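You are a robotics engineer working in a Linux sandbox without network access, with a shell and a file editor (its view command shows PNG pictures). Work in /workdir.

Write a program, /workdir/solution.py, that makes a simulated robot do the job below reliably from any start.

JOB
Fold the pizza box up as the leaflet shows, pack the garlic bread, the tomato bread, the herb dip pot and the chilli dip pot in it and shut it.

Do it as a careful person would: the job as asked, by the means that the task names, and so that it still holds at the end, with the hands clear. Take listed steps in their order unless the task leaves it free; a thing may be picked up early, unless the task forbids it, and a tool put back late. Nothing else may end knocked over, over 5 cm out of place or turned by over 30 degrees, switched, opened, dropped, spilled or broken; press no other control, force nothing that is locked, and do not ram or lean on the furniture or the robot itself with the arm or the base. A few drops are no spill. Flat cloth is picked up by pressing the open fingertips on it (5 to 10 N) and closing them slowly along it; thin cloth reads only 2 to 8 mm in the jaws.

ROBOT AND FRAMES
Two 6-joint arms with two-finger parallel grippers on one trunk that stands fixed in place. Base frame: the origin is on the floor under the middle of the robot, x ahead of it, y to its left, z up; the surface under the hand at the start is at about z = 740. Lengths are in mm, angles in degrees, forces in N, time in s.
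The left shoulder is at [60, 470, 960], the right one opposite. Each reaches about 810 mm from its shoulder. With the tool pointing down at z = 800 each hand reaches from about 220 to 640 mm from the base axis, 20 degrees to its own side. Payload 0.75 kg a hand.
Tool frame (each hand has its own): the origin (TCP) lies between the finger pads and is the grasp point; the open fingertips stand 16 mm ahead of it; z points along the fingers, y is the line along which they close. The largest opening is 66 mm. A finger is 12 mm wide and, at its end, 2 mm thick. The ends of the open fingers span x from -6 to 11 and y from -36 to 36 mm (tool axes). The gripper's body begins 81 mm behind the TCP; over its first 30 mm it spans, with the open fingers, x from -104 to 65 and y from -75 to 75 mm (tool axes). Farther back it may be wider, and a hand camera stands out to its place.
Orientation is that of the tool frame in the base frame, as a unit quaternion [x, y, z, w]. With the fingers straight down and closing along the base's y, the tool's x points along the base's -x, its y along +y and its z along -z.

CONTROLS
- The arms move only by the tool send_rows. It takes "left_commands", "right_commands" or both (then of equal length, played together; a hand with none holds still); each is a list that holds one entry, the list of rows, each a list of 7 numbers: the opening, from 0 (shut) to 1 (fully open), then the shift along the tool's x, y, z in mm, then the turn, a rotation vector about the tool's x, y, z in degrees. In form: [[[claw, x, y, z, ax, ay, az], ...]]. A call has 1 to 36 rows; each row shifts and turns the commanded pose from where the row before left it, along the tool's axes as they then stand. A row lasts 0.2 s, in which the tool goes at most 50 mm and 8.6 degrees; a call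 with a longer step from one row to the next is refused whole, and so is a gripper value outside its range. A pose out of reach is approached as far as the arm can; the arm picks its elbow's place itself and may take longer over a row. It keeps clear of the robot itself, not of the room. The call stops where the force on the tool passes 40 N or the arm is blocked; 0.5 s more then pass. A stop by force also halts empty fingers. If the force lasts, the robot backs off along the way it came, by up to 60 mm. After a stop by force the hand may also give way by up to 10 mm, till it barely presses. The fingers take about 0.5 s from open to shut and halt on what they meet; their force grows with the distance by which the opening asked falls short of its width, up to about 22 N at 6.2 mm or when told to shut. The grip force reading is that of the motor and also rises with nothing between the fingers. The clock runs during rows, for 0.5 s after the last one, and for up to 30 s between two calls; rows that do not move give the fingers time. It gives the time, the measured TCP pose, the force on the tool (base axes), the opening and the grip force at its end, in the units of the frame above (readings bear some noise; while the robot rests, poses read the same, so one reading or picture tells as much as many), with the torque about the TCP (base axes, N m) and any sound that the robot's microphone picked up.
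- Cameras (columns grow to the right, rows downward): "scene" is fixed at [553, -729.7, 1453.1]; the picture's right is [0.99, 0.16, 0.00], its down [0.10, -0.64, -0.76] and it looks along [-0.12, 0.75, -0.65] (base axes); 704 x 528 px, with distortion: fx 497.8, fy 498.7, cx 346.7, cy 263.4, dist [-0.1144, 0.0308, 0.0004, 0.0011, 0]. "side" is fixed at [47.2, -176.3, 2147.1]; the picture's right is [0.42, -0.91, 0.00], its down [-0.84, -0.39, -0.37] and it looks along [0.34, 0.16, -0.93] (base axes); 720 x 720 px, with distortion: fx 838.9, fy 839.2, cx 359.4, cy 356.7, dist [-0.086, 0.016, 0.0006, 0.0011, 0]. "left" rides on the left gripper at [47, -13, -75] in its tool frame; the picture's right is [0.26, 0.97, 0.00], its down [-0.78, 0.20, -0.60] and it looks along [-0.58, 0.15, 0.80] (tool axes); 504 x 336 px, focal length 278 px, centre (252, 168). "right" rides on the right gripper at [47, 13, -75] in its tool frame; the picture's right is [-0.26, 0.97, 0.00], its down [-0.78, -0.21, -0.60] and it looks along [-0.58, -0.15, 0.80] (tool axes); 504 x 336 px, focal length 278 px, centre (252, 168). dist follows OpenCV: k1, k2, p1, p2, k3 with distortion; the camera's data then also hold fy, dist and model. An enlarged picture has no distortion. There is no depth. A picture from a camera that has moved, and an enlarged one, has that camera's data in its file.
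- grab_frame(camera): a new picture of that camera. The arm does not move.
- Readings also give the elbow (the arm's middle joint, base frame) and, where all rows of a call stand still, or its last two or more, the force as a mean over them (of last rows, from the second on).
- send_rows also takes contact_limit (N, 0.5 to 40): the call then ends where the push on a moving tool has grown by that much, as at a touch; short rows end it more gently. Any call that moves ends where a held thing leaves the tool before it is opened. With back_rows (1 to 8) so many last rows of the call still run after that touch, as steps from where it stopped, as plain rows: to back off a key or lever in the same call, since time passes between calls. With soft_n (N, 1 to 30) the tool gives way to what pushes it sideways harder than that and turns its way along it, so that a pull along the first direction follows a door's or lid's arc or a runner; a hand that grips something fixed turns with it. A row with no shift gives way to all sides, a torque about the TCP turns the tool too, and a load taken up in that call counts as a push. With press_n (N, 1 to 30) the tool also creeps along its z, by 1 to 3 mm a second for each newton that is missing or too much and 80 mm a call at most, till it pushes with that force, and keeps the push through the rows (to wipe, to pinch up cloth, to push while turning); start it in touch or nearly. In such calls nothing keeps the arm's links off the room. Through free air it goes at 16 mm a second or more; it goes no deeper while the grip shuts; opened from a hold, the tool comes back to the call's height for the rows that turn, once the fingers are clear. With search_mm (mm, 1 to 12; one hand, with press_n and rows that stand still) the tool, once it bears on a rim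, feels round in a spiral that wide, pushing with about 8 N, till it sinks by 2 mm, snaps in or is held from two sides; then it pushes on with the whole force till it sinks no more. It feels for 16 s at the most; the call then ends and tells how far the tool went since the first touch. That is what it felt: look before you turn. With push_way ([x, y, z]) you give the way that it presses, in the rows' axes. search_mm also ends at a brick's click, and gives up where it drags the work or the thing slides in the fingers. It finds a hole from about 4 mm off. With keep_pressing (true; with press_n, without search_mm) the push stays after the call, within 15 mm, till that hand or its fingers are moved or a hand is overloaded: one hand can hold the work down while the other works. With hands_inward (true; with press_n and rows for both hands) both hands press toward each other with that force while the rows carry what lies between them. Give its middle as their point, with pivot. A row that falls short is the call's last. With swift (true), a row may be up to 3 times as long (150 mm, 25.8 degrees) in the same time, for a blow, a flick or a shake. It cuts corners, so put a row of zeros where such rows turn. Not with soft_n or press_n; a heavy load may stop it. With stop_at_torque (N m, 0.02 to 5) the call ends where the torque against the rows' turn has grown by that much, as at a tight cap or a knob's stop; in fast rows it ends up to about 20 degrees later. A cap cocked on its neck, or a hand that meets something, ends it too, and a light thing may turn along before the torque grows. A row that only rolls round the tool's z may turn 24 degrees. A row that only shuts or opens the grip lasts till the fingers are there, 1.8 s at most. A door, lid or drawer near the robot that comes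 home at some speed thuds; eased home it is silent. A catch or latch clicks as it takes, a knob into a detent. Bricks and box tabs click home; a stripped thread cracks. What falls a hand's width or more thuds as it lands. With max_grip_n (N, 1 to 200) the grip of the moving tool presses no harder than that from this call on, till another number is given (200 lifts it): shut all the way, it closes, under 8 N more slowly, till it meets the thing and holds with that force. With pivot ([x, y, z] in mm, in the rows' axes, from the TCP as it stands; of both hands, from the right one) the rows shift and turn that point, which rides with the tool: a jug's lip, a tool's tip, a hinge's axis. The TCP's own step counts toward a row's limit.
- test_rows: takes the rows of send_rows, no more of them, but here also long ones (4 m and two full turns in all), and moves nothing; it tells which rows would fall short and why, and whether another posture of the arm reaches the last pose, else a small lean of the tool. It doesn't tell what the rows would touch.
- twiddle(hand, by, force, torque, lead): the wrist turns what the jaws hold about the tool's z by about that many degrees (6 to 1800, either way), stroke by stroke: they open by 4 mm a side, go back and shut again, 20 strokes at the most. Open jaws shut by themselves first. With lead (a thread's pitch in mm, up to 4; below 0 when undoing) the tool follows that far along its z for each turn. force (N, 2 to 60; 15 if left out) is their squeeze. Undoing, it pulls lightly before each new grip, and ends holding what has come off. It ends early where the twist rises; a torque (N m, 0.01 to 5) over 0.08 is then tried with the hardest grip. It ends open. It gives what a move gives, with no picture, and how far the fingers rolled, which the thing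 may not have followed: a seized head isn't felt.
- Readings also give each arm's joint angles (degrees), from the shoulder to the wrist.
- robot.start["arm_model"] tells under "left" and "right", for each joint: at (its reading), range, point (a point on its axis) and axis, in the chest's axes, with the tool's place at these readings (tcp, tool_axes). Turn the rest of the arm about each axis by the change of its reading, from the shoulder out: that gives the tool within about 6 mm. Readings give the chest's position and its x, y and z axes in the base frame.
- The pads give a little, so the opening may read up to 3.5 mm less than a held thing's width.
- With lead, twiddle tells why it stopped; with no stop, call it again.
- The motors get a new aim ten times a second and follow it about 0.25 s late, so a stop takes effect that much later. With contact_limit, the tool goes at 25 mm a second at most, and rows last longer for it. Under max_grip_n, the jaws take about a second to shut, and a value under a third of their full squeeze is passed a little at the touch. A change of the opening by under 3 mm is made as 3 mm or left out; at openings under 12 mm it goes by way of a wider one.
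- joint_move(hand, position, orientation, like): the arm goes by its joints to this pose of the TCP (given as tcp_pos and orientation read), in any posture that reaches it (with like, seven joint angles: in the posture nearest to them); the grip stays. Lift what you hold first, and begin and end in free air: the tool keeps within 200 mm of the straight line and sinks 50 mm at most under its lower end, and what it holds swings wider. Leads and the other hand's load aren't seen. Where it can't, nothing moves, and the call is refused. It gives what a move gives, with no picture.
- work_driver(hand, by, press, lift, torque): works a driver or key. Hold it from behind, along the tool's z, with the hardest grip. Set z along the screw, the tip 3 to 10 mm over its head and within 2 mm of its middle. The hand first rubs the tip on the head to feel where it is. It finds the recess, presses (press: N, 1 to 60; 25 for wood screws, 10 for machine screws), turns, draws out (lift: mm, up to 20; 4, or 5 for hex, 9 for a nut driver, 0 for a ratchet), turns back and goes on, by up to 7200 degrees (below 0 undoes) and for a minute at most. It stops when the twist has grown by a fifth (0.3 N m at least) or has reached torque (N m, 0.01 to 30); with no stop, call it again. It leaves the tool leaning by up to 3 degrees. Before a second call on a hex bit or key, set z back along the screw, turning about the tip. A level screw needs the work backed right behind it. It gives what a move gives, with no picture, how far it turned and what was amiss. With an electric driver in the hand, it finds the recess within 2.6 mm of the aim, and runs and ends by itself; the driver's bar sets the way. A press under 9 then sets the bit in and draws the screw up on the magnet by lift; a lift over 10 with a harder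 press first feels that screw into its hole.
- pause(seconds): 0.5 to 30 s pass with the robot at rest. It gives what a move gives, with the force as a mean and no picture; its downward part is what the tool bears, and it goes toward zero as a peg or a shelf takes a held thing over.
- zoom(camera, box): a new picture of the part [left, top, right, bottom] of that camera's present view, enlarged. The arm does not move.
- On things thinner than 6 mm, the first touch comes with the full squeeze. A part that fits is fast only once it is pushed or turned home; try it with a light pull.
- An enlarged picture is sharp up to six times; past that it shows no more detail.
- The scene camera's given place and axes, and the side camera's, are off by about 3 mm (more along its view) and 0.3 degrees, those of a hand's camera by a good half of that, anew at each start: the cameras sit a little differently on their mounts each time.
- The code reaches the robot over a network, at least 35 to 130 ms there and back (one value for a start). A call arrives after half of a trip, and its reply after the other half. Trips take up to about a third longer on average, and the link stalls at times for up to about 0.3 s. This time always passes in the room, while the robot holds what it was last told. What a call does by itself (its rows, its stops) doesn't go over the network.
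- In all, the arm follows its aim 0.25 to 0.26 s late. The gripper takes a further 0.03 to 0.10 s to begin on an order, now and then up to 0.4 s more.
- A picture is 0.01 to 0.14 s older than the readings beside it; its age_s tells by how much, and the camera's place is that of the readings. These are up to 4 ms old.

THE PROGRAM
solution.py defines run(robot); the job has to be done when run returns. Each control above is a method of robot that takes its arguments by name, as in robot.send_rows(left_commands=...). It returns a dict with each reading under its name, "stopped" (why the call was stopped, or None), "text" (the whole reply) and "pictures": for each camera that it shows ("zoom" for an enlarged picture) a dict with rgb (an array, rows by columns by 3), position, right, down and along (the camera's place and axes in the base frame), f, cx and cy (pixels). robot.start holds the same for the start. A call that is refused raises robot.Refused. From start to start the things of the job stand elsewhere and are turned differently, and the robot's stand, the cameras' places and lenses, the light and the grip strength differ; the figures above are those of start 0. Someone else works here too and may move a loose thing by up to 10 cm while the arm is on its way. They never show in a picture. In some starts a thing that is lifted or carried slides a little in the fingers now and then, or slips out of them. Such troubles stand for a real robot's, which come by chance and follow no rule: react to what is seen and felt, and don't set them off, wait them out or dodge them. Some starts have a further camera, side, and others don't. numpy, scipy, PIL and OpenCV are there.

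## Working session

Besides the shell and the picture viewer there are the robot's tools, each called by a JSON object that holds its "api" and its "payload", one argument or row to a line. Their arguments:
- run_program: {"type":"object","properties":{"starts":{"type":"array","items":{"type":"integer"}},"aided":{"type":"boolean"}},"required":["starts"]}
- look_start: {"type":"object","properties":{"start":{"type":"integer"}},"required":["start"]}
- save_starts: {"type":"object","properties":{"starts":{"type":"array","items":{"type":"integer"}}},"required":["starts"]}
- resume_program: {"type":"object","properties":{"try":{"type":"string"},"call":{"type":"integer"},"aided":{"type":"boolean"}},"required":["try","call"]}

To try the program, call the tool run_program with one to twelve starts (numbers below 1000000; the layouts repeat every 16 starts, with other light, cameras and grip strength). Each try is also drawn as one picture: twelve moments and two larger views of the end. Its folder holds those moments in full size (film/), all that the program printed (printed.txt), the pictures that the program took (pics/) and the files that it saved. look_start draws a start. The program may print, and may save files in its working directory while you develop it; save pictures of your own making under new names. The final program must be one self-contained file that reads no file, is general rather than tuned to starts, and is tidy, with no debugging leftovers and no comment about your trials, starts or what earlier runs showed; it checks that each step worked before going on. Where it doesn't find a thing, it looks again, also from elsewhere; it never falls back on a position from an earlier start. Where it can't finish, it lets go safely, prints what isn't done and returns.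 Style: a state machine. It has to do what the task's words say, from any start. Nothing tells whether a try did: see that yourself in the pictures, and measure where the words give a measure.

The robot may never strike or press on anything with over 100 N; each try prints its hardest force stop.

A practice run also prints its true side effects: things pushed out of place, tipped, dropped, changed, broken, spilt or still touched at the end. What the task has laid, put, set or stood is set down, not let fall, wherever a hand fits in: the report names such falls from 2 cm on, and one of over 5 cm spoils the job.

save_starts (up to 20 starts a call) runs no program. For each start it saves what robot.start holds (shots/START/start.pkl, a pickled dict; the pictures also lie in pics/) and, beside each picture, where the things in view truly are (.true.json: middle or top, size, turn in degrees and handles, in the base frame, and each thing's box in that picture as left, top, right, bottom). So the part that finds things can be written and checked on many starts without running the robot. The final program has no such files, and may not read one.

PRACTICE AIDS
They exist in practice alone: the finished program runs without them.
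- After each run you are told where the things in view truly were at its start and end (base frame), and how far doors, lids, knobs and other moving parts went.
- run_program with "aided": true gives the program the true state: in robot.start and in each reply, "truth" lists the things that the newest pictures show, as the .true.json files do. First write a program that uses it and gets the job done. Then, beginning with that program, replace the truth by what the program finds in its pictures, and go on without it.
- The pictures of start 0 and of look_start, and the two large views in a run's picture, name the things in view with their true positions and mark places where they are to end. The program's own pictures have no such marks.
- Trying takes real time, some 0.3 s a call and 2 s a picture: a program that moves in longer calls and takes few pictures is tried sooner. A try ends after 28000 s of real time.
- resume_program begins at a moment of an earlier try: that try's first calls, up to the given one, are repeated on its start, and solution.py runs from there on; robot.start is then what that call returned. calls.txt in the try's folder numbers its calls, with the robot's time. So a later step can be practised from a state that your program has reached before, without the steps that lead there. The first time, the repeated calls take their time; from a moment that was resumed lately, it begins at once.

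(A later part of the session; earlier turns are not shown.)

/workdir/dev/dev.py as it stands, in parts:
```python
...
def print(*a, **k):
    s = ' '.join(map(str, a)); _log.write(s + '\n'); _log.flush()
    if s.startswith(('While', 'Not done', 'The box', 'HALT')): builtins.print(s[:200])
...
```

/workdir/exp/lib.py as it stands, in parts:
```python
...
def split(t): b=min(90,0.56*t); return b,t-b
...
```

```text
truly, at the start (base frame, mm): pizza box middle [446.0, 170.0, 741.0], turned -176.0 degrees; garlic bread middle [613.0, 402.0, 750.0], turned -90.0 degrees; pizza box inside top [446.0, 169.0, 743.0], turned -176.0 degrees; tomato bread middle [649.0, 506.0, 750.0], turned -90.0 degrees; herb dip pot middle [519.0, -301.0, 751.0], turned -71.0 degrees; chilli dip pot middle [684.0, -240.0, 751.0], turned -134.0 degrees; pizza box front wall middle [437.0, 291.0, 741.0], turned to -0.0 degrees (shut 90.0, open 0.0); pizza box right front ear middle [321.0, 284.0, 741.0], turned to -0.0 degrees (shut 90.0, open 0.0); pizza box wall top middle [434.0, 318.0, 741.0], turned to -0.0 degrees (shut 90.0, open 0.0); pizza box right side middle [330.0, 162.0, 741.0], turned to 0.0 degrees (shut 90.0, open 0.0); pizza box inner wall middle [432.0, 345.0, 741.0], turned to 0.0 degrees (shut 90.0, open 0.0); pizza box right lid wing middle [358.0, -76.0, 741.0], turned to 0.0 degrees (shut 90.0, open 0.0); pizza box right back ear middle [340.0, 42.0, 741.0], turned to 0.0 degrees (shut 90.0, open 0.0); pizza box left front ear middle [552.0, 301.0, 741.0], turned to -0.0 degrees (shut 90.0, open 0.0); pizza box left side middle [561.0, 179.0, 741.0], turned to 0.0 degrees (shut 90.0, open 0.0); pizza box back wall middle [455.0, 50.0, 741.0], turned to -0.0 degrees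 (shut 90.0, open 0.0)
truly, at the end (base frame, mm): pizza box middle [404.0, 215.0, 741.0], turned -177.0 degrees; garlic bread middle [434.0, 245.0, 753.0], turned 4.0 degrees; pizza box inside top [404.0, 213.0, 743.0], turned -177.0 degrees; tomato bread middle [364.0, 239.0, 753.0], turned 5.0 degrees; herb dip pot middle [442.0, 164.0, 754.0], turned -69.0 degrees; chilli dip pot middle [373.0, 157.0, 754.0], turned -73.0 degrees; pump barrel middle [455.0, -492.0, 794.0], turned -90.0 degrees; pump plunger middle [455.0, -438.0, 811.0], turned -90.0 degrees; pump barrel middle [455.0, -382.0, 794.0], turned -90.0 degrees; pizza box wall top middle [399.0, 308.0, 790.0], turned to 85.8 degrees (shut 90.0, open 0.0); pump plunger middle [455.0, -548.0, 811.0], turned -90.0 degrees; pizza box right front ear middle [337.0, 305.0, 766.0], turned to 89.6 degrees (shut 90.0, open 0.0); pizza box front wall middle [399.0, 311.0, 766.0], turned to 89.4 degrees (shut 90.0, open 0.0); pizza box inner wall middle [399.0, 304.0, 766.0], turned to 93.3 degrees (shut 90.0, open 0.0); pizza box lid flap middle [400.0, 300.0, 765.0], turned to 85.6 degrees (shut 90.0, open 0.0); pizza box left front ear middle [462.0, 311.0, 766.0], turned to 89.6 degrees (shut 90.0, open 0.0)
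truly, parts that move: pizza box front wall turns from 90 (shut) to 0 (open) degrees: -0 at the start, -0.2 to 90.5 on the way, 89.4 at the end; pizza box right front ear turns from 90 (shut) to 0 (open) degrees: -0 at the start, -46.5 to 154.2 on the way, 89.6 at the end; pizza box wall top turns from 90 (shut) to 0 (open) degrees: -0 at the start, -0.1 to 97.4 on the way, 85.8 at the end; pizza box right side turns from 90 (shut) to 0 (open) degrees: 0 at the start, 0 to 151.2 on the way, 89.5 at the end; pizza box inner wall turns from 90 (shut) to 0 (open) degrees: 0 at the start, -2 to 106.3 on the way, 93.3 at the end; pizza box right lid wing turns from 90 (shut) to 0 (open) degrees: 0 at the start, 0 to 170.6 on the way, 90.7 at the end; pizza box right back ear turns from 90 (shut) to 0 (open) degrees: 0 at the start, -45.8 to 151.8 on the way, 89.4 at the end; pizza box left front ear turns from 90 (shut) to 0 (open) degrees: -0 at the start, -26.1 to 154 on the way, 89.6 at the end
The box is folded, packed and shut.

start 265: the program ran to its end; ended at 1816 s after 826 calls; force stops 0; side effects: none; picture: runs/149_start265/film.png
truly, at the start (base frame, mm): pizza box middle [387.0, 186.0, 741.0], turned 175.0 degrees; garlic bread middle [364.0, 472.0, 750.0], turned -104.0 degrees; pizza box inside top [387.0, 184.0, 743.0], turned 175.0 degrees; tomato bread middle [571.0, 475.0, 750.0], turned -109.0 degrees; herb dip pot middle [329.0, -294.0, 751.0], turned -54.0 degrees; chilli dip pot middle [624.0, -279.0, 751.0], turned -91.0 degrees; pizza box right front ear middle [283.0, 318.0, 741.0], turned to -0.0 degrees (shut 90.0, open 0.0); pizza box front wall middle [398.0, 306.0, 741.0], turned to -0.0 degrees (shut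 90.0, open 0.0); pizza box wall top middle [401.0, 333.0, 741.0], turned to -0.0 degrees (shut 90.0, open 0.0); pizza box right lid wing middle [260.0, -43.0, 741.0], turned to 0.0 degrees (shut 90.0, open 0.0); pizza box inner wall middle [403.0, 360.0, 741.0], turned to 0.0 degrees (shut 90.0, open 0.0); pizza box right side middle [272.0, 197.0, 741.0], turned to 0.0 degrees (shut 90.0, open 0.0); pizza box lid middle [365.0, -49.0, 741.0], turned to 0.0 degrees (shut 90.0, open 0.0); pizza box right back ear middle [261.0, 77.0, 741.0], turned to 0.0 degrees (shut 90.0, open 0.0); pizza box lid flap middle [355.0, -160.0, 741.0], turned to 0.0 degrees (shut 90.0, open 0.0); pizza box back wall middle [376.0, 66.0, 741.0], turned to -0.0 degrees (shut 90.0, open 0.0)
truly, at the end (base frame, mm): pizza box middle [420.0, 142.0, 741.0], turned -179.0 degrees; garlic bread middle [453.0, 166.0, 753.0], turned -179.0 degrees; pizza box inside top [420.0, 140.0, 743.0], turned -179.0 degrees; herb dip pot middle [453.0, 89.0, 754.0], turned -24.0 degrees; chilli dip pot middle [383.0, 92.0, 754.0], turned -30.0 degrees; pump barrel middle [355.0, -492.0, 794.0], turned -90.0 degrees; pump plunger middle [355.0, -438.0, 811.0], turned -90.0 degrees; pump barrel middle [355.0, -382.0, 794.0], turned -90.0 degrees; pump plunger middle [355.0, -548.0, 811.0], turned -90.0 degrees; pizza box wall top middle [418.0, 235.0, 790.0], turned to 84.7 degrees (shut 90.0, open 0.0); pizza box right front ear middle [356.0, 234.0, 766.0], turned to 89.6 degrees (shut 90.0, open 0.0); pizza box front wall middle [418.0, 239.0, 766.0], turned to 89.4 degrees (shut 90.0, open 0.0); sauce jar middle [520.0, -545.0, 780.0], turned -93.0 degrees; pizza box inner wall middle [418.0, 232.0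, 767.0], turned to 94.4 degrees (shut 90.0, open 0.0); pump lid middle [511.0, -416.0, 768.0], turned -86.0 degrees; pizza box lid flap middle [418.0, 227.0, 766.0], turned to 86.2 degrees (shut 90.0, open 0.0)
truly, parts that move: pizza box right front ear turns from 90 (shut) to 0 (open) degrees: -0 at the start, -40.2 to 151.2 on the way, 89.6 at the end; pizza box front wall turns from 90 (shut) to 0 (open) degrees: -0 at the start, -0.2 to 90.5 on the way, 89.4 at the end; pizza box wall top turns from 90 (shut) to 0 (open) degrees: -0 at the start, -0 to 92.7 on the way, 84.7 at the end; pizza box right lid wing turns from 90 (shut) to 0 (open) degrees: 0 at the start, 0 to 168.8 on the way, 89.2 at the end; pizza box inner wall turns from 90 (shut) to 0 (open) degrees: 0 at the start, -1.4 to 104.9 on the way, 94.4 at the end; pizza box right side turns from 90 (shut) to 0 (open) degrees: 0 at the start, 0 to 149.6 on the way, 89.5 at the end; pizza box lid turns from 90 (shut) to 0 (open) degrees: 0 at the start, -11.3 to 93.5 on the way, 93.5 at the end; pizza box right back ear turns from 90 (shut) to 0 (open) degrees: 0 at the start, -40.1 to 153.3 on the way, 90.3 at the end
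The box is folded, packed and shut.

start 266: the program ran to its end; ended at 1600 s after 732 calls; force stops 0; side effects: none; picture: runs/149_start266/film.png
truly, at the start (base frame, mm): pizza box middle [397.0, 153.0, 741.0], turned -175.0 degrees; garlic bread middle [433.0, 509.0, 750.0], turned -121.0 degrees; pizza box inside top [397.0, 152.0, 743.0], turned -175.0 degrees; tomato bread middle [650.0, 405.0, 750.0], turned -75.0 degrees; herb dip pot middle [345.0, -288.0, 751.0], turned -86.0 degrees; chilli dip pot middle [631.0, -300.0, 751.0], turned -127.0 degrees; pizza box right lid wing middle [313.0, -95.0, 741.0], turned to 0.0 degrees (shut 90.0, open 0.0); pizza box lid middle [418.0, -82.0, 741.0], turned to 0.0 degrees (shut 90.0, open 0.0); pizza box right back ear middle [293.0, 23.0, 741.0], turned to 0.0 degrees (shut 90.0, open 0.0); pizza box back wall middle [408.0, 33.0, 741.0], turned to -0.0 degrees (shut 90.0, open 0.0); pizza box lid flap middle [428.0, -192.0, 741.0], turned to 0.0 degrees (shut 90.0, open 0.0); pizza box front wall middle [386.0, 274.0, 741.0], turned to -0.0 degrees (shut 90.0, open 0.0); pizza box wall top middle [384.0, 301.0, 741.0], turned to -0.0 degrees (shut 90.0, open 0.0); pizza box inner wall middle [381.0, 328.0, 741.0], turned to 0.0 degrees (shut 90.0, open 0.0); pizza box left lid wing middle [524.0, -76.0, 741.0], turned to 0.0 degrees (shut 90.0, open 0.0); pizza box left front ear middle [501.0, 286.0, 741.0], turned to -0.0 degrees (shut 90.0, open 0.0)
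truly, at the end (base frame, mm): pizza box middle [425.0, 124.0, 741.0], turned -179.0 degrees; garlic bread middle [460.0, 153.0, 753.0], turned -180.0 degrees; pizza box inside top [425.0, 122.0, 743.0], turned -179.0 degrees; tomato bread middle [390.0, 150.0, 753.0], turned 0.0 degrees; herb dip pot middle [463.0, 71.0, 754.0], turned 4.0 degrees; chilli dip pot middle [392.0, 71.0, 754.0], turned -36.0 degrees; pump barrel middle [355.0, -492.0, 794.0], turned -90.0 degrees; pump barrel middle [355.0, -382.0, 794.0], turned -90.0 degrees; pump plunger middle [355.0, -438.0, 811.0], turned -90.0 degrees; pump plunger middle [355.0, -548.0, 811.0], turned -90.0 degrees; pizza box wall top middle [424.0, 217.0, 790.0], turned to 75.2 degrees (shut 90.0, open 0.0); sauce jar middle [520.0, -545.0, 780.0], turned -93.0 degrees; pump lid middle [511.0, -416.0, 768.0], turned -86.0 degrees; pizza box right front ear middle [361.0, 216.0, 766.0], turned to 89.6 degrees (shut 90.0, open 0.0); pizza box front wall middle [423.0, 220.0, 766.0], turned to 89.6 degrees (shut 90.0, open 0.0); pizza box inner wall middle [424.0, 213.0, 768.0], turned to 103.6 degrees (shut 90.0, open 0.0)
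truly, parts that move: pizza box right lid wing turns from 90 (shut) to 0 (open) degrees: 0 at the start, 0 to 169.5 on the way, 93.3 at the end; pizza box lid turns from 90 (shut) to 0 (open) degrees: 0 at the start, -11.5 to 93.4 on the way, 93.4 at the end; pizza box right back ear turns from 90 (shut) to 0 (open) degrees: 0 at the start, -45.8 to 151 on the way, 89.4 at the end; pizza box back wall turns from 90 (shut) to 0 (open) degrees: -0 at the start, -0.5 to 90.6 on the way, 87.5 at the end; pizza box lid flap turns from 90 (shut) to 0 (open) degrees: 0 at the start, -26 to 126 on the way, 86.3 at the end; pizza box front wall turns from 90 (shut) to 0 (open) degrees: -0 at the start, -0.2 to 90.6 on the way, 89.6 at the end; pizza box wall top turns from 90 (shut) to 0 (open) degrees: -0 at the start, -0.1 to 87.8 on the way, 75.2 at the end; pizza box inner wall turns from 90 (shut) to 0 (open) degrees: 0 at the start, -0.1 to 130 on the way, 103.6 at the end
While locking the inner wall: the box does not look as expected
The box is folded, packed and shut.

start 267: the program ran to its end; ended at 1690 s after 774 calls; force stops 0; side effects: none; picture: runs/149_start267/film.png
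truly, at the start (base frame, mm): pizza box middle [455.0, 139.0, 741.0], turned 177.0 degrees; garlic bread middle [490.0, 423.0, 750.0], turned -106.0 degrees; pizza box inside top [455.0, 138.0, 743.0], turned 177.0 degrees; tomato bread middle [626.0, 489.0, 750.0], turned -109.0 degrees; herb dip pot middle [522.0, -303.0, 751.0], turned -86.0 degrees; chilli dip pot middle [690.0, -156.0, 751.0], turned -111.0 degrees; pizza box right front ear middle [346.0, 268.0, 741.0], turned to -0.0 degrees (shut 90.0, open 0.0); pizza box front wall middle [461.0, 260.0, 741.0], turned to -0.0 degrees (shut 90.0, open 0.0); pizza box wall top middle [463.0, 287.0, 741.0], turned to -0.0 degrees (shut 90.0, open 0.0); pizza box right back ear middle [333.0, 26.0, 741.0], turned to 0.0 degrees (shut 90.0, open 0.0); pizza box right lid wing middle [336.0, -94.0, 741.0], turned to 0.0 degrees (shut 90.0, open 0.0); pizza box inner wall middle [464.0, 314.0, 741.0], turned to 0.0 degrees (shut 90.0, open 0.0); pizza box right side middle [339.0, 146.0, 741.0], turned to 0.0 degrees (shut 90.0, open 0.0); pizza box back wall middle [448.0, 19.0, 741.0], turned to -0.0 degrees (shut 90.0, open 0.0); pizza box lid middle [442.0, -97.0, 741.0], turned to 0.0 degrees (shut 90.0, open 0.0); pizza box left front ear middle [577.0, 255.0, 741.0], turned to -0.0 degrees (shut 90.0, open 0.0)
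truly, at the end (base frame, mm): pizza box middle [426.0, 196.0, 741.0], turned -178.0 degrees; garlic bread middle [458.0, 220.0, 753.0], turned -179.0 degrees; pizza box inside top [426.0, 195.0, 743.0], turned -178.0 degrees; tomato bread middle [386.0, 218.0, 753.0], turned -176.0 degrees; herb dip pot middle [466.0, 149.0, 754.0], turned -144.0 degrees; chilli dip pot middle [396.0, 145.0, 754.0], turned -50.0 degrees; pump barrel middle [455.0, -492.0, 794.0], turned -90.0 degrees; pump plunger middle [455.0, -438.0, 811.0], turned -90.0 degrees; pump barrel middle [455.0, -382.0, 794.0], turned -90.0 degrees; pump plunger middle [455.0, -548.0, 811.0], turned -90.0 degrees; pizza box wall top middle [424.0, 290.0, 790.0], turned to 86.5 degrees (shut 90.0, open 0.0); pizza box right front ear middle [361.0, 288.0, 766.0], turned to 89.6 degrees (shut 90.0, open 0.0); pizza box front wall middle [424.0, 293.0, 766.0], turned to 89.4 degrees (shut 90.0, open 0.0); pizza box inner wall middle [424.0, 286.0, 766.0], turned to 92.7 degrees (shut 90.0, open 0.0); pizza box lid flap middle [424.0, 281.0, 768.0], turned to 86.5 degrees (shut 90.0, open 0.0); pizza box left front ear middle [486.0, 291.0, 766.0], turned to 89.6 degrees (shut 90.0, open 0.0)
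truly, parts that move: pizza box right front ear turns from 90 (shut) to 0 (open) degrees: -0 at the start, -39.9 to 152 on the way, 89.6 at the end; pizza box front wall turns from 90 (shut) to 0 (open) degrees: -0 at the start, -0.3 to 90.5 on the way, 89.4 at the end; pizza box wall top turns from 90 (shut) to 0 (open) degrees: -0 at the start, -0.1 to 97.5 on the way, 86.5 at the end; pizza box right back ear turns from 90 (shut) to 0 (open) degrees: 0 at the start, -39.8 to 151 on the way, 89.5 at the end; pizza box right lid wing turns from 90 (shut) to 0 (open) degrees: 0 at the start, 0 to 165.2 on the way, 87.8 at the end; pizza box inner wall turns from 90 (shut) to 0 (open) degrees: 0 at the start, -2.7 to 107 on the way, 92.7 at the end; pizza box right side turns from 90 (shut) to 0 (open) degrees: 0 at the start, 0 to 149.6 on the way, 89.5 at the end; pizza box back wall turns from 90 (shut) to 0 (open) degrees: -0 at the start, -0.8 to 90.6 on the way, 87.5 at the end
While raising the side walls: the box does not look as expected
While packing: stopped in row 5 (left hand): the held thing left the tool; the commanded pose is now the measured one
The box is folded, packed and shut.

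start 268: the program ran to its end; ended at 1694 s after 740 calls; force stops 0; side effects: none; picture: runs/149_start268/film.png
truly, at the start (base frame, mm): pizza box middle [445.0, 136.0, 741.0], turned -179.0 degrees; garlic bread middle [468.0, 416.0, 750.0], turned -82.0 degrees; pizza box inside top [445.0, 135.0, 743.0], turned -179.0 degrees; tomato bread middle [679.0, 422.0, 750.0], turned -118.0 degrees; herb dip pot middle [532.0, -312.0, 751.0], turned -111.0 degrees; chilli dip pot middle [697.0, -290.0, 751.0], turned -123.0 degrees; pizza box right lid wing middle [345.0, -105.0, 741.0], turned to 0.0 degrees (shut 90.0, open 0.0); pizza box right side middle [329.0, 134.0, 741.0], turned to 0.0 degrees (shut 90.0, open 0.0); pizza box right front ear middle [327.0, 256.0, 741.0], turned to -0.0 degrees (shut 90.0, open 0.0); pizza box right back ear middle [332.0, 14.0, 741.0], turned to 0.0 degrees (shut 90.0, open 0.0); pizza box front wall middle [442.0, 257.0, 741.0], turned to -0.0 degrees (shut 90.0, open 0.0); pizza box wall top middle [441.0, 285.0, 741.0], turned to -0.0 degrees (shut 90.0, open 0.0); pizza box lid middle [451.0, -100.0, 741.0], turned to 0.0 degrees (shut 90.0, open 0.0); pizza box inner wall middle [441.0, 312.0, 741.0], turned to 0.0 degrees (shut 90.0, open 0.0); pizza box back wall middle [448.0, 16.0, 741.0], turned to -0.0 degrees (shut 90.0, open 0.0); pizza box lid flap middle [453.0, -211.0, 741.0], turned to 0.0 degrees (shut 90.0, open 0.0)
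truly, at the end (base frame, mm): pizza box middle [420.0, 216.0, 741.0], turned -179.0 degrees; garlic bread middle [456.0, 243.0, 753.0], turned -177.0 degrees; pizza box inside top [420.0, 214.0, 743.0], turned -179.0 degrees; tomato bread middle [383.0, 246.0, 753.0], turned -178.0 degrees; herb dip pot middle [454.0, 171.0, 754.0], turned -170.0 degrees; chilli dip pot middle [387.0, 169.0, 754.0], turned -32.0 degrees; pump barrel middle [455.0, -492.0, 794.0], turned -90.0 degrees; pump plunger middle [455.0, -438.0, 811.0], turned -90.0 degrees; pump barrel middle [455.0, -382.0, 794.0], turned -90.0 degrees; pizza box wall top middle [417.0, 310.0, 790.0], turned to 85.4 degrees (shut 90.0, open 0.0); pump plunger middle [455.0, -548.0, 811.0], turned -90.0 degrees; pizza box right front ear middle [355.0, 308.0, 766.0], turned to 89.6 degrees (shut 90.0, open 0.0); pizza box front wall middle [417.0, 313.0, 766.0], turned to 89.4 degrees (shut 90.0, open 0.0); pizza box inner wall middle [418.0, 306.0, 766.0], turned to 93.8 degrees (shut 90.0, open 0.0); pizza box lid flap middle [418.0, 301.0, 764.0], turned to 86.1 degrees (shut 90.0, open 0.0); pizza box left front ear middle [480.0, 311.0, 766.0], turned to 89.6 degrees (shut 90.0, open 0.0)
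truly, parts that move: pizza box right lid wing turns from 90 (shut) to 0 (open) degrees: 0 at the start, 0 to 167.3 on the way, 88.5 at the end; pizza box right side turns from 90 (shut) to 0 (open) degrees: 0 at the start, 0 to 146.9 on the way, 89.5 at the end; pizza box right front ear turns from 90 (shut) to 0 (open) degrees: -0 at the start, -28.6 to 152.7 on the way, 89.6 at the end; pizza box right back ear turns from 90 (shut) to 0 (open) degrees: 0 at the start, -28.5 to 151.9 on the way, 90.2 at the end; pizza box front wall turns from 90 (shut) to 0 (open) degrees: -0 at the start, -0.2 to 90.5 on the way, 89.4 at the end; pizza box wall top turns from 90 (shut) to 0 (open) degrees: -0 at the start, -0.1 to 97.2 on the way, 85.4 at the end; pizza box lid turns from 90 (shut) to 0 (open) degrees: 0 at the start, -9.8 to 93.7 on the way, 93.7 at the end; pizza box inner wall turns from 90 (shut) to 0 (open) degrees: 0 at the start, -4.1 to 105.3 on the way, 93.8 at the end
The box is folded, packed and shut.

start 269: the program ran to its end; ended at 1583 s after 731 calls; force stops 1, the hardest at 40 N; side effects: none; picture: runs/149_start269/film.png
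truly, at the start (base frame, mm): pizza box middle [445.0, 60.0, 741.0], turned 147.0 degrees; garlic bread middle [399.0, 368.0, 750.0], turned -75.0 degrees; pizza box inside top [444.0, 59.0, 743.0], turned 147.0 degrees; tomato bread middle [520.0, 385.0, 750.0], turned -117.0 degrees; herb dip pot middle [445.0, -292.0, 751.0], turned -77.0 degrees; chilli dip pot middle [638.0, -287.0, 751.0], turned -108.0 degrees; pizza box right front ear middle [415.0, 226.0, 741.0], turned to -0.0 degrees (shut 90.0, open 0.0); pizza box lid middle [316.0, -138.0, 741.0], turned to 0.0 degrees (shut 90.0, open 0.0); pizza box wall top middle [526.0, 184.0, 741.0], turned to -0.0 degrees (shut 90.0, open 0.0); pizza box front wall middle [511.0, 161.0, 741.0], turned to -0.0 degrees (shut 90.0, open 0.0); pizza box inner wall middle [541.0, 207.0, 741.0], turned to 0.0 degrees (shut 90.0, open 0.0); pizza box right side middle [348.0, 123.0, 741.0], turned to 0.0 degrees (shut 90.0, open 0.0); pizza box back wall middle [379.0, -41.0, 741.0], turned to -0.0 degrees (shut 90.0, open 0.0); pizza box left lid wing middle [403.0, -198.0, 741.0], turned to 0.0 degrees (shut 90.0, open 0.0); pizza box right lid wing middle [226.0, -83.0, 741.0], turned to 0.0 degrees (shut 90.0, open 0.0); pizza box lid flap middle [255.0, -231.0, 741.0], turned to 0.0 degrees (shut 90.0, open 0.0)
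truly, at the end (base frame, mm): pizza box middle [417.0, 137.0, 741.0], turned -180.0 degrees; garlic bread middle [446.0, 165.0, 753.0], turned 1.0 degrees; pizza box inside top [417.0, 135.0, 743.0], turned -180.0 degrees; tomato bread middle [379.0, 160.0, 753.0], turned -179.0 degrees; chilli dip pot middle [383.0, 87.0, 754.0], turned -17.0 degrees; pump barrel middle [355.0, -382.0, 794.0], turned -90.0 degrees; pump plunger middle [355.0, -438.0, 811.0], turned -90.0 degrees; pump barrel middle [355.0, -492.0, 794.0], turned -90.0 degrees; pump plunger middle [355.0, -548.0, 811.0], turned -90.0 degrees; pizza box wall top middle [416.0, 231.0, 790.0], turned to 85.6 degrees (shut 90.0, open 0.0); pizza box right front ear middle [354.0, 230.0, 766.0], turned to 89.6 degrees (shut 90.0, open 0.0); pump lid middle [511.0, -416.0, 768.0], turned -86.0 degrees; sauce jar middle [520.0, -545.0, 780.0], turned -93.0 degrees; pizza box front wall middle [416.0, 234.0, 766.0], turned to 89.4 degrees (shut 90.0, open 0.0); pizza box inner wall middle [416.0, 227.0, 766.0], turned to 93.5 degrees (shut 90.0, open 0.0); pizza box lid flap middle [416.0, 222.0, 765.0], turned to 85.9 degrees (shut 90.0, open 0.0)
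truly, parts that move: pizza box right front ear turns from 90 (shut) to 0 (open) degrees: -0 at the start, -39.9 to 152.1 on the way, 89.6 at the end; pizza box lid turns from 90 (shut) to 0 (open) degrees: 0 at the start, -16.4 to 93.8 on the way, 93.8 at the end; pizza box wall top turns from 90 (shut) to 0 (open) degrees: -0 at the start, -0.1 to 97.3 on the way, 85.6 at the end; pizza box front wall turns from 90 (shut) to 0 (open) degrees: -0 at the start, -0.1 to 90.5 on the way, 89.4 at the end; pizza box inner wall turns from 90 (shut) to 0 (open) degrees: 0 at the start, -3.8 to 105.3 on the way, 93.5 at the end; pizza box right side turns from 90 (shut) to 0 (open) degrees: 0 at the start, 0 to 149.6 on the way, 89.5 at the end; pizza box back wall turns from 90 (shut) to 0 (open) degrees: -0 at the start, -0.9 to 90.5 on the way, 87.5 at the end; pizza box left lid wing turns from 90 (shut) to 0 (open) degrees: 0 at the start, 0 to 172 on the way, 102 at the end
While raising the front wall: stopped in row 1 (right hand): the force on the tool passed its limit at 40 N (the readings are from after the stop); the commanded pose is now the measured one
The box is folded, packed and shut.
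```

```bash
cd /workdir; ls runs/149_start266; for s in 258 259 260 261 262 263 264 265 266 267 268 269; do echo $s clicks $(grep -ci click runs/149_start$s/calls.txt) ; done; head -5 runs/149_start266/calls.txt | cut -c1-250; grep -n "def roll_front" -A95 src/g_fold.py
```

```text
calls.txt
film
film.png
pics
printed.txt
solution.py
258 clicks 0
259 clicks 0
260 clicks 0
261 clicks 0
262 clicks 0
263 clicks 0
264 clicks 0
265 clicks 0
266 clicks 0
267 clicks 0
268 clicks 0
269 clicks 0
1 1.1 s joint_move
2 1.9 s joint_move
3 4.8 s send_rows
4 4.9 s grab_frame
5 8.7 s send_rows
200:    def roll_front(self):
201-        """Rolls the inner wall over the ears into the box and leaves the double wall squeezed."""
202-        arm, (squeezing, lying) = self.left, self.locking_moves()
203-
204-        def pushing(R, wall, slope, gap=None, force=0, tilt=15, clear=0):
205-            if slope <= 105:
206-                tip = on_inner_wall(wall, slope, 47.7, 1.5) + vec(0, 9 + clear, -12)
207-            else:
208-                slack = 4 * max(sin(slope), 0) + 3 * np.clip((230 - slope) / 40, 0, 1)
209-                tip = on_inner_wall(wall, slope, 38, 2.5) + (slack + clear) * Y
210-            gap = gap or min(OPEN, (101 - tip[1]) / cos(tilt))
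211-            return At(tip + heading(-tilt)[0] * gap / 2, turn(X, -tilt) @ R, gap, -force * heading(slope)[1])
212-
213-        def righting(R, wall, clear=0):
214-            tip = vec(0, 99 + 47.7 * cos(wall) + clear, np.clip(47.7 * sin(wall) - 14, 2, 28))
215-            return At(tip - heading(-35)[0] * OPEN / 2, turn(X, -35) @ R, OPEN, -4 * Y * (wall > 80))
216-
217-        def way(R):
218-            wall, slope = self.box["front wall"], self.box.slope("inner wall")
219-            stages = [(65, 85, 50, 1), (75, 105, 50, 1), (84, 120, 60, 2), (87, 135, 66, 2), (88, 150, 66, 2),
220-                      (88, 165, 66, 3), (88, 180, 66, 4), (88, 195, 56, 4), (88, 210, None, 5), (88, 225, None, 5, 8),
221-                      (89, 240, None, 5, 0)]
222-            if slope - wall > 55:
223-                # An inner wall that has been rolled before is too limp to draw the front wall up.
224-                return [righting(R, min(wall, 80), 10), righting(R, (wall + 88) / 2), righting(R, 88)] + [
225-                    pushing(R, *stage) for stage in stages[-3:]]
226-            return [pushing(R, wall, slope, 50 if slope < 105 else OPEN, clear=clear) for clear in (10, 0)] + [
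227-                pushing(R, *stage) for stage in stages if stage[1] > slope + 3]
228-
229-        R = self.prepare(on_box(arm, squeezing.options, way, TOUCHING), "floor from behind", 90, [lying], 50)
230-        self.unsure.update({"front wall": (65, 25), "wall top": (55, 20), "inner wall": (65, 30)})
231-        self.go(arm, way(R)[0])
232-        self.go(arm, *way(R)[1:], step=6)
233-        DEBUG_TELL(self, "rolled", arm)
234-        self.squeeze_front(R)
235-
236-    def squeeze_front(self, R):
237-        """Squeezes the double wall. The hand rolls meanwhile, which lifts the tabs over the floor to their slots."""
238-        arm = self.left
239-
240-        def squeezing(tilt, width, rows=4):
241-            return At(vec(0, 98, 49) + turn(X, tilt) @ vec(0, -width / 2, -30), turn(X, tilt) @ R, 0, 3 * Y, rows=rows)
242-
243-        for _ in range(3):
244-            gap = arm.width() + 12
245-            tip = vec(0, ((arm.pose()[0] - self.box.origin) @ self.box.V) - arm.width() / 2 + 2, 16)
246-            self.go(arm, At(tip + heading(14)[0] * gap / 2, turn(X, 14) @ R, gap, 4 * Y, rows=4))
247-            self.go(arm, squeezing(14, 26, 5), At(rows=2), squeezing(9, 19), squeezing(4, 14), squeezing(0, 11),
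248-                    squeezing(-5, 9), At(rows=2), squeezing(0, 9)._replace(push=NO_PUSH), At(rows=2))
249-            DEBUG_TELL(self, "squeezed", arm)
250-            if 4 < arm.width() < 11:
251-                return
252-        raise Trouble("the inner wall has not gone in")
253-
254-    def press_tabs_home(self):
255-        """The right hand presses on the double wall's top while the left one drags the inner wall down."""
256-        left, right, lying = self.left, self.right, self.locking_moves()[1]
257-        clicks, gripped = self.rig.clicks, left.aimed()[0]
258-        self.release()
259-        far, near, down = lying.way(self.posture_for(lying), self.box)
260-        right.move(At(right.aimed()[0] - 80 * self.box.V + 30 * Z))
261-        self.swing(right, far)
262-        for ahead in (0, 5, -3):
263-            right.move(At(near.p + ahead * self.box.V))
264-            right.settle()
265-            right.move(At(down.p + ahead * self.box.V, step=3), At(push=-16 * Z, rows=4))
266-            for force in (24, 29):
267-                if right.read("contact_force")[2] < 28:
268-                    right.move(At(push=-force * Z, rows=3), At(rows=2))
269-            DEBUG_TELL(self, 'pressed', right)
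270-            left.move(At(gripped - 7 * Z, push=-23 * Z, rows=5), At(rows=2))
271-            DEBUG_TELL(self, 'dragged', left)
272-            left.move(At(push=NO_PUSH), At(gripped, gap=14, rows=3), At(rows=2))
273-            DEBUG_TELL(self, 'opened', right)
274-            if self.rig.clicks == clicks:
275-                left.grip(0, 3)
276-            right.move(At(push=NO_PUSH), At(near.p))
277-            if self.rig.clicks > clicks:
278-                break
279-        right.move(far)
280-        left.leave(50)
281-        if self.rig.clicks > clicks:
282-            self.box = self.box.folded({"wall top": 86, "inner wall": 94})
283-            self.unsure = {"front wall": (88, 6)}
284-
285-    def seat_inner_wall(self):
286-        """Presses the locked inner wall all the way down with the tips of the left hand."""
287-        arm, top = self.left, vec(0, 90, 51)
288-        R = self.prepare(on_box(arm, across(X, (0, 8, 16)), lambda R: [At(top + corner_lift(R), R, 30)]), inset=80)
289-        self.go(arm, At(top + corner_lift(R) + 12 * Z), At(top + corner_lift(R), step=4), At(push=-28 * Z, rows=3))
290-        DEBUG_MISS(self, arm)
291-        self.rig.wait(8)
292-        arm.leave()
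293-
294-    def lift_lid(self):
295-        """Takes the flap, draws back wall and lid upright, and lays them back for the work on wings and flap."""
```

View /workdir/runs/149_start266/film.png

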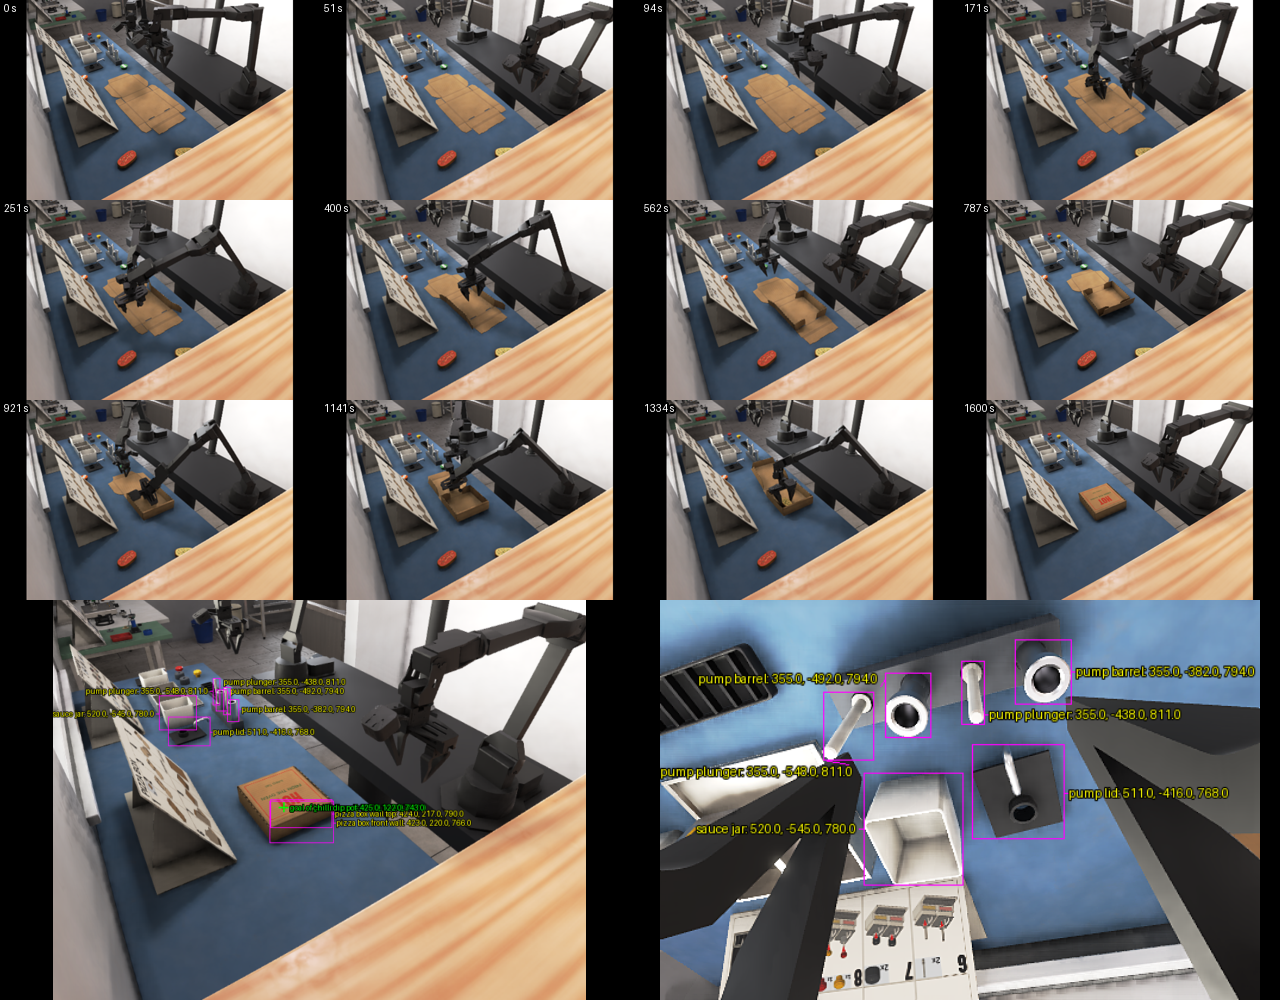

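```bash
cd /workdir && awk '$2>640 && $2<900 {printf "%s:%s:%s ", $1,$2,substr($4,1,4)}' runs/149_start266/calls.txt | fold -w 220; ls runs/149_start266/pics | awk -F_ '$1>300 && $1<430' | grep png | tr '\n' ' '; echo; sed -n 175,199p src/g_fold.py; cat dev/wbstats.py | head -30; grep -h "lock_front" -A16 runs/136_start238/log.txt | cut -c1-200 | head -50
```

```text
285:641.3:send 286:645.9:paus 287:647.2:send 288:649.0:send 289:651.4:send 290:651.4:grab 291:654.3:send 292:654.4:grab 293:655.7:send 294:657.9:send 295:662.9:send 296:664.6:send 297:667.0:send 298:667.1:grab 299:670.9:
send 300:675.5:send 301:677.7:send 302:680.3:send 303:680.3:grab 304:681.1:send 305:682.3:send 306:683.1:send 307:683.9:send 308:684.6:send 309:686.3:send 310:687.0:send 311:687.9:send 312:688.7:send 313:689.5:send 314:6
95.1:send 315:698.3:send 316:701.0:send 317:702.8:send 318:706.6:send 319:706.6:grab 320:711.6:send 321:711.6:grab 322:712.4:send 323:713.6:send 324:714.4:send 325:722.1:send 326:722.9:send 327:723.7:send 328:729.2:paus 
329:731.0:send 330:733.2:send 331:737.0:send 332:737.0:grab 333:740.1:send 334:744.9:send 335:747.1:send 336:747.2:grab 337:748.8:send 338:750.9:send 339:753.9:send 340:755.6:send 341:757.8:send 342:757.9:grab 343:761.8:
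send 344:766.2:send 345:768.3:send 346:770.9:send 347:771.0:grab 348:772.4:send 349:773.2:send 350:774.8:send 351:776.1:send 352:776.9:send 353:778.5:send 354:780.4:send 355:782.8:send 356:787.0:send 357:787.0:grab 358:7
90.8:send 359:791.0:grab 360:794.8:send 361:798.6:send 362:798.6:grab 363:802.4:send 364:807.6:send 365:809.8:send 366:812.4:send 367:812.4:grab 368:813.8:send 369:814.7:send 370:821.8:send 371:823.2:send 372:830.0:send 
373:831.9:send 374:833.3:send 375:839.7:send 376:841.3:send 377:842.1:send 378:842.9:send 379:843.8:send 380:846.1:send 381:847.7:send 382:849.3:send 383:851.2:send 384:853.4:send 385:855.2:send 386:856.8:send 387:859.1:
send 388:862.9:send 389:863.0:grab 390:870.0:send 391:873.8:send 392:873.9:grab 393:874.7:send 394:875.8:send 395:876.8:send 396:880.0:send 397:881.5:send 398:883.3:send 399:887.1:send 400:887.1:grab 401:889.2:send 402:8
89.2:grab 403:890.5:send 404:893.1:send 306_left.png 310_left.png 322_left.png 324_left.png 333_left.png 335_left.png 342_left.png 347_left.png 364_left.png 366_left.png 378_left.png 382_left.png 388_left.png 393_left.png 404_scene.png 406_left.png 409_right.png 414_left.png 

        R = self.prepare(on_box(arm, across(Y), way), "floor from behind", 90, self.locking_moves())
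        first, *rest = way(R)
        self.go(arm, At(first.p + 5 * Z))
        arm.settle(1.5)
        self.unsure.update({"front wall": (10, 15), "wall top": (13, 6), "inner wall": (7, 7)})
        self.go(arm, first._replace(push=-3 * Z, rows=3), rest[0], rest[1]._replace(push=NO_PUSH), *rest[2:], step=5, max_grip_n=200)
        self.pinch(arm, "the inner wall")
        self.unsure["front wall"] = (50, 15)
        self.rig.wait(5)
        self.go(arm, pinched(R, 65, 80, 3), step=8)
        arm.leave(OPEN, 40)

    def locking_moves(self):
        """The left hand squeezing the double wall, and the right one lying across its top,
        with its camera on one side of the near wall or the other."""
        def lying(posture):
            u, spin, lean = posture
            R, top = turn(Z, spin) @ axes(Y, -lean * Y), vec(u, 102, 58)
            return [At(top + vec(0, -100, 62), R, 0), At(top + 14 * Z, R, 0), At(top, R, 0, -28 * Z)]

        return [on_box(self.left, [(0, axes(X)), (5, axes(-X))], lambda R: [At(vec(0, 150, 90), R), At(vec(0, 90, 16), R)]),
                on_box(self.right, [(abs(lean - 72) / 2, (u, spin, lean)) for lean in (72, 67, 76)
                                    for u, spin in ((-50, 0), (-80, -13))], lying, TOUCHING)]

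import sys, os, re; exec(open('/workdir/dev/vis.py').read())
from multiprocessing import Pool
def one(f):
    views, st = pickle.load(open(f, 'rb'))
    out=[]
    for i,d in enumerate(views):
        rgb = cv2.GaussianBlur(d['rgb'].astype(np.float32), (0, 0), 0.7)
        some = rgb[::3, ::3].reshape(-1, 3) + 1
        c = np.log(some[:, ::2] / some[:, 1:2])
        blue = (c[:, 1] > np.maximum(c[:, 0] + 0.15, 0)) & (some[:, 2] > 80) & (some[:, 2] < 250)
        if blue.sum()<200: out.append([np.nan]*8); continue
        m = np.median(c[blue],0)
        b2 = blue & (some[:,2]>120) & (c[:,1]>c[:,0]+0.25)
        m2 = np.median(c[b2],0) if b2.sum()>50 else [np.nan]*2
        out.append([*m, np.median(some[blue,2]), blue.sum(), *m2, np.median(some[b2,2]) if b2.any() else 0, b2.sum()])
    return f.split('/')[-2], np.array(out)
if __name__=='__main__':
    np.set_printoptions(precision=2)
    files = sorted(f for p in sys.argv[1:] for f in glob.glob(f'/workdir/runs/{p}/survey.pkl'))
    with Pool(2) as p:
        for n,o in p.imap(one, files):
            L=o[list(range(0,8))+[17,18,19]] if len(o)==23 else o[:8]; R=o[list(range(8,16))+[20,21,22]] if len(o)==23 else o[8:16]
            s=''
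            for A in (L,R):
                s+=f" | r {np.nanmin(A[:,4]):.2f}..{np.nanmax(A[:,4]):.2f} b {np.nanmin(A[:,5]):.2f}..{np.nanmax(A[:,5]):.2f} lum {np.nanmin(A[:,6]):.0f}..{np.nanmax(A[:,6]):.0f} d {np.nanmax(np.abs(A[:,:2]-A[:,4:6])):.2f}"
            print(n[:3],n[9:], s)
== lock_front @354 t=812 real=655
  look 356 l 1.00/22 [389.5  79.9  -0. ] err  FW 52 WT 12 IW 5
   posture right 10 0
  >> 371 heard: click, click
  look 377 l 0.96/118 [396.   76.3  -0.5] err  FW 86
== lock_front @377 t=868 real=704
  look 380 l 0.95/116 [396.3  76.3  -0.4] err  
   miss [ 1.3  0.8 -0.1] F [ 2.8 -3.4 27.6]
== raise_lid @384 t=892 real=717
  look 388 r 1.00/35 [395.6  77.   -0.5] err  
   w 60.3 46.8 46.8
  look 403 r 0.97/202 [396.   76.5  -0.6] err  flap 24
== raise_lid @403 t=932 real=749
slide [396.   76.5  -0.6] to [375. 125.   0.]
  look 407 l 0.93/28 [395.5  77.2  -0.5] err  
   pinch the front wall 8.5
  look 415 l 0.99/133 [372.7 125.7   0.1] err  
  look 419 r 1.00/44 [372.4 125.7  -0. ] err  
   pinch the flap 1.9
   pinch the flap 2.1
  look 438 r 0.99/159 [368.9 122.5   0.4] err  tip 1 flap 34
== fold_wings @438 t=1006 real=804
```

```bash
cd /workdir && cat > solution.py <<'EOF'
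def run(robot):
    print([l for l in robot.start["text"].split("\n") if "heard" in l])
EOF
awk '$1>=404 {printf "%s:%s:%s ", $1,int($2),substr($4,1,2)}' runs/149_start266/calls.txt | fold -w 220
```

```text
404:893:se 405:901:pa 406:903:se 407:907:se 408:909:se 409:916:se 410:916:gr 411:917:se 412:918:se 413:919:se 414:919:se 415:920:se 416:922:se 417:922:se 418:923:se 419:924:se 420:925:se 421:930:se 422:934:se 423:936:se 
424:938:se 425:942:se 426:942:gr 427:946:se 428:946:gr 429:948:se 430:949:se 431:950:se 432:951:se 433:952:se 434:954:se 435:955:se 436:962:se 437:963:se 438:970:se 439:971:se 440:973:se 441:976:se 442:979:se 443:981:se 
444:985:se 445:985:gr 446:988:se 447:988:gr 448:989:se 449:990:se 450:991:se 451:991:se 452:992:se 453:994:se 454:995:se 455:995:se 456:996:se 457:997:se 458:1003:se 459:1006:se 460:1008:se 461:1010:se 462:1012:se 463:10
12:gr 464:1015:se 465:1019:se 466:1023:se 467:1023:gr 468:1024:se 469:1025:se 470:1026:se 471:1029:se 472:1031:se 473:1033:se 474:1037:se 475:1037:gr 476:1040:se 477:1042:se 478:1046:se 479:1046:gr 480:1047:se 481:1049:s
e 482:1049:se 483:1050:se 484:1051:se 485:1054:se 486:1058:se 487:1060:se 488:1062:se 489:1068:se 490:1068:gr 491:1075:se 492:1075:gr 493:1076:se 494:1077:se 495:1080:se 496:1089:pa 497:1091:se 498:1092:se 499:1099:se 50
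0:1099:gr 501:1105:se 502:1106:gr 503:1106:se 504:1108:se 505:1108:se 506:1109:se 507:1111:se 508:1111:se 509:1112:se 510:1113:se 511:1114:se 512:1114:se 513:1120:se 514:1123:se 515:1126:se 516:1128:se 517:1134:se 518:11
34:gr 519:1141:se 520:1141:gr 521:1142:se 522:1143:se 523:1149:se 524:1153:se 525:1155:se 526:1157:se 527:1163:se 528:1163:gr 529:1170:se 530:1170:gr 531:1171:se 532:1173:se 533:1176:se 534:1184:pa 535:1186:se 536:1188:s
e 537:1194:se 538:1195:gr 539:1200:se 540:1200:gr 541:1201:se 542:1202:se 543:1203:se 544:1205:se 545:1209:se 546:1218:pa 547:1220:se 548:1222:se 549:1226:se 550:1226:gr 551:1228:se 552:1233:se 553:1234:se 554:1234:gr 55
5:1239:se 556:1242:se 557:1242:gr 558:1243:se 559:1244:se 560:1245:se 561:1249:se 562:1250:se 563:1252:se 564:1256:se 565:1256:gr 566:1260:se 567:1262:se 568:1266:se 569:1266:gr 570:1268:se 571:1269:se 572:1270:se 573:12
73:se 574:1282:pa 575:1284:se 576:1286:se 577:1288:se 578:1292:se 579:1295:se 580:1295:gr 581:1299:se 582:1301:se 583:1301:gr 584:1307:se 585:1307:gr 586:1308:se 587:1309:se 588:1310:se 589:1310:gr 590:1311:se 591:1314:s
e 592:1318:se 593:1318:gr 594:1322:se 595:1324:se 596:1327:se 597:1329:se 598:1330:se 599:1330:se 600:1331:se 601:1332:se 602:1334:se 603:1335:se 604:1341:se 605:1341:gr 606:1342:gr 607:1345:se 608:1345:gr 609:1347:se 61
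0:1347:gr 611:1349:se 612:1349:se 613:1350:se 614:1351:se 615:1351:gr 616:1353:se 617:1355:se 618:1359:se 619:1359:gr 620:1363:se 621:1365:se 622:1368:se 623:1370:se 624:1371:se 625:1372:se 626:1374:se 627:1375:se 628:13
81:se 629:1381:gr 630:1381:gr 631:1385:se 632:1387:se 633:1387:gr 634:1394:se 635:1397:se 636:1397:gr 637:1398:se 638:1399:se 639:1400:se 640:1403:se 641:1404:se 642:1406:se 643:1410:se 644:1410:gr 645:1418:se 646:1421:s
e 647:1421:gr 648:1422:se 649:1422:gr 650:1424:se 651:1426:se 652:1430:se 653:1430:gr 654:1434:se 655:1435:se 656:1441:se 657:1442:se 658:1443:se 659:1444:se 660:1445:se 661:1446:se 662:1447:se 663:1449:se 664:1451:se 66
5:1451:gr 666:1451:gr 667:1454:se 668:1454:gr 669:1460:se 670:1460:gr 671:1462:se 672:1462:se 673:1463:se 674:1464:se 675:1464:gr 676:1466:se 677:1468:se 678:1471:se 679:1472:gr 680:1475:se 681:1477:se 682:1482:se 683:14
83:se 684:1484:se 685:1485:se 686:1487:se 687:1488:se 688:1490:se 689:1490:gr 690:1490:gr 691:1495:se 692:1498:se 693:1498:gr 694:1499:se 695:1500:se 696:1501:se 697:1505:se 698:1506:se 699:1508:se 700:1512:se 701:1512:g
r 702:1516:se 703:1516:gr 704:1517:se 705:1518:se 706:1519:se 707:1520:se 708:1523:se 709:1524:se 710:1532:se 711:1534:se 712:1538:se 713:1539:se 714:1540:se 715:1541:se 716:1542:se 717:1545:se 718:1545:gr 719:1546:se 72
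0:1554:se 721:1558:se 722:1567:pa 723:1568:se 724:1572:se 725:1576:se 726:1580:se 727:1580:gr 728:1585:se 729:1591:pa 730:1595:se 731:1595:gr 732:1599:se 
```

{"api": "resume_program", "payload": {
  "try": "149_start266",
  "call": 383
}}

```text
start 266: the program ran to its end; ended at 851 s after 0 calls; force stops 0; side effects: pizza front is still touched; pizza roll is still touched; pizza inner is still touched; picture: runs/150_start266/film.png
truly, at the start (base frame, mm): pizza box middle [397.0, 153.0, 741.0], turned -175.0 degrees; garlic bread middle [433.0, 509.0, 750.0], turned -121.0 degrees; pizza box inside top [397.0, 152.0, 743.0], turned -175.0 degrees; tomato bread middle [650.0, 405.0, 750.0], turned -75.0 degrees; herb dip pot middle [345.0, -288.0, 751.0], turned -86.0 degrees; chilli dip pot middle [631.0, -300.0, 751.0], turned -127.0 degrees; pizza box right lid wing middle [313.0, -95.0, 741.0], turned to 0.0 degrees (shut 90.0, open 0.0); pizza box lid middle [418.0, -82.0, 741.0], turned to 0.0 degrees (shut 90.0, open 0.0); pizza box right back ear middle [293.0, 23.0, 741.0], turned to 0.0 degrees (shut 90.0, open 0.0); pizza box back wall middle [408.0, 33.0, 741.0], turned to -0.0 degrees (shut 90.0, open 0.0); pizza box lid flap middle [428.0, -192.0, 741.0], turned to 0.0 degrees (shut 90.0, open 0.0); pizza box front wall middle [386.0, 274.0, 741.0], turned to -0.0 degrees (shut 90.0, open 0.0); pizza box wall top middle [384.0, 301.0, 741.0], turned to -0.0 degrees (shut 90.0, open 0.0); pizza box inner wall middle [381.0, 328.0, 741.0], turned to 0.0 degrees (shut 90.0, open 0.0); pizza box left lid wing middle [524.0, -76.0, 741.0], turned to 0.0 degrees (shut 90.0, open 0.0); pizza box left front ear middle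 [501.0, 286.0, 741.0], turned to -0.0 degrees (shut 90.0, open 0.0)
truly, at the end (base frame, mm): pizza box middle [395.0, 106.0, 742.0], turned 179.0 degrees; garlic bread middle [433.0, 509.0, 750.0], turned -121.0 degrees; pizza box inside top [395.0, 105.0, 743.0], turned 179.0 degrees; tomato bread middle [650.0, 405.0, 750.0], turned -75.0 degrees; herb dip pot middle [345.0, -288.0, 751.0], turned -86.0 degrees; chilli dip pot middle [631.0, -300.0, 751.0], turned -127.0 degrees; pizza box inner wall middle [397.0, 196.0, 767.0], turned to 98.7 degrees (shut 90.0, open 0.0); pizza box front wall middle [397.0, 203.0, 766.0], turned to 90.5 degrees (shut 90.0, open 0.0); pizza box wall top middle [397.0, 199.0, 790.0], turned to 81.8 degrees (shut 90.0, open 0.0); pizza box right front ear middle [334.0, 201.0, 766.0], turned to 90.0 degrees (shut 90.0, open 0.0); pizza box left front ear middle [460.0, 198.0, 766.0], turned to 90.0 degrees (shut 90.0, open 0.0); pizza box right side middle [303.0, 109.0, 766.0], turned to 88.9 degrees (shut 90.0, open 0.0); pizza box left side middle [487.0, 104.0, 766.0], turned to 88.9 degrees (shut 90.0, open 0.0); pizza box right back ear middle [327.0, 14.0, 766.0], turned to 89.1 degrees (shut 90.0, open 0.0); pizza box left back ear middle [457.0, 10.0, 766.0], turned to 87.2 degrees (shut 90.0, open 0.0); pizza box back wall middle [392.0, -14.0, 742.0], turned to -0.2 degrees (shut 90.0, open 0.0)
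truly, parts that move: pizza box right lid wing turns from 90 (shut) to 0 (open) degrees: 0 at the start, 0 to 0.3 on the way, 0.3 at the end; pizza box lid turns from 90 (shut) to 0 (open) degrees: 0 at the start, -0.3 to 0.8 on the way, -0.1 at the end; pizza box right back ear turns from 90 (shut) to 0 (open) degrees: 0 at the start, -45.8 to 151 on the way, 89.1 at the end; pizza box back wall turns from 90 (shut) to 0 (open) degrees: -0 at the start, -0.5 to 2.4 on the way, -0.2 at the end; pizza box lid flap turns from 90 (shut) to 0 (open) degrees: 0 at the start, 0 to 0.2 on the way, 0.2 at the end; pizza box front wall turns from 90 (shut) to 0 (open) degrees: -0 at the start, -0.2 to 90.6 on the way, 90.5 at the end; pizza box wall top turns from 90 (shut) to 0 (open) degrees: -0 at the start, -0.1 to 81.8 on the way, 81.8 at the end; pizza box inner wall turns from 90 (shut) to 0 (open) degrees: 0 at the start, -0.1 to 130 on the way, 98.7 at the end
['heard: click, click']
```

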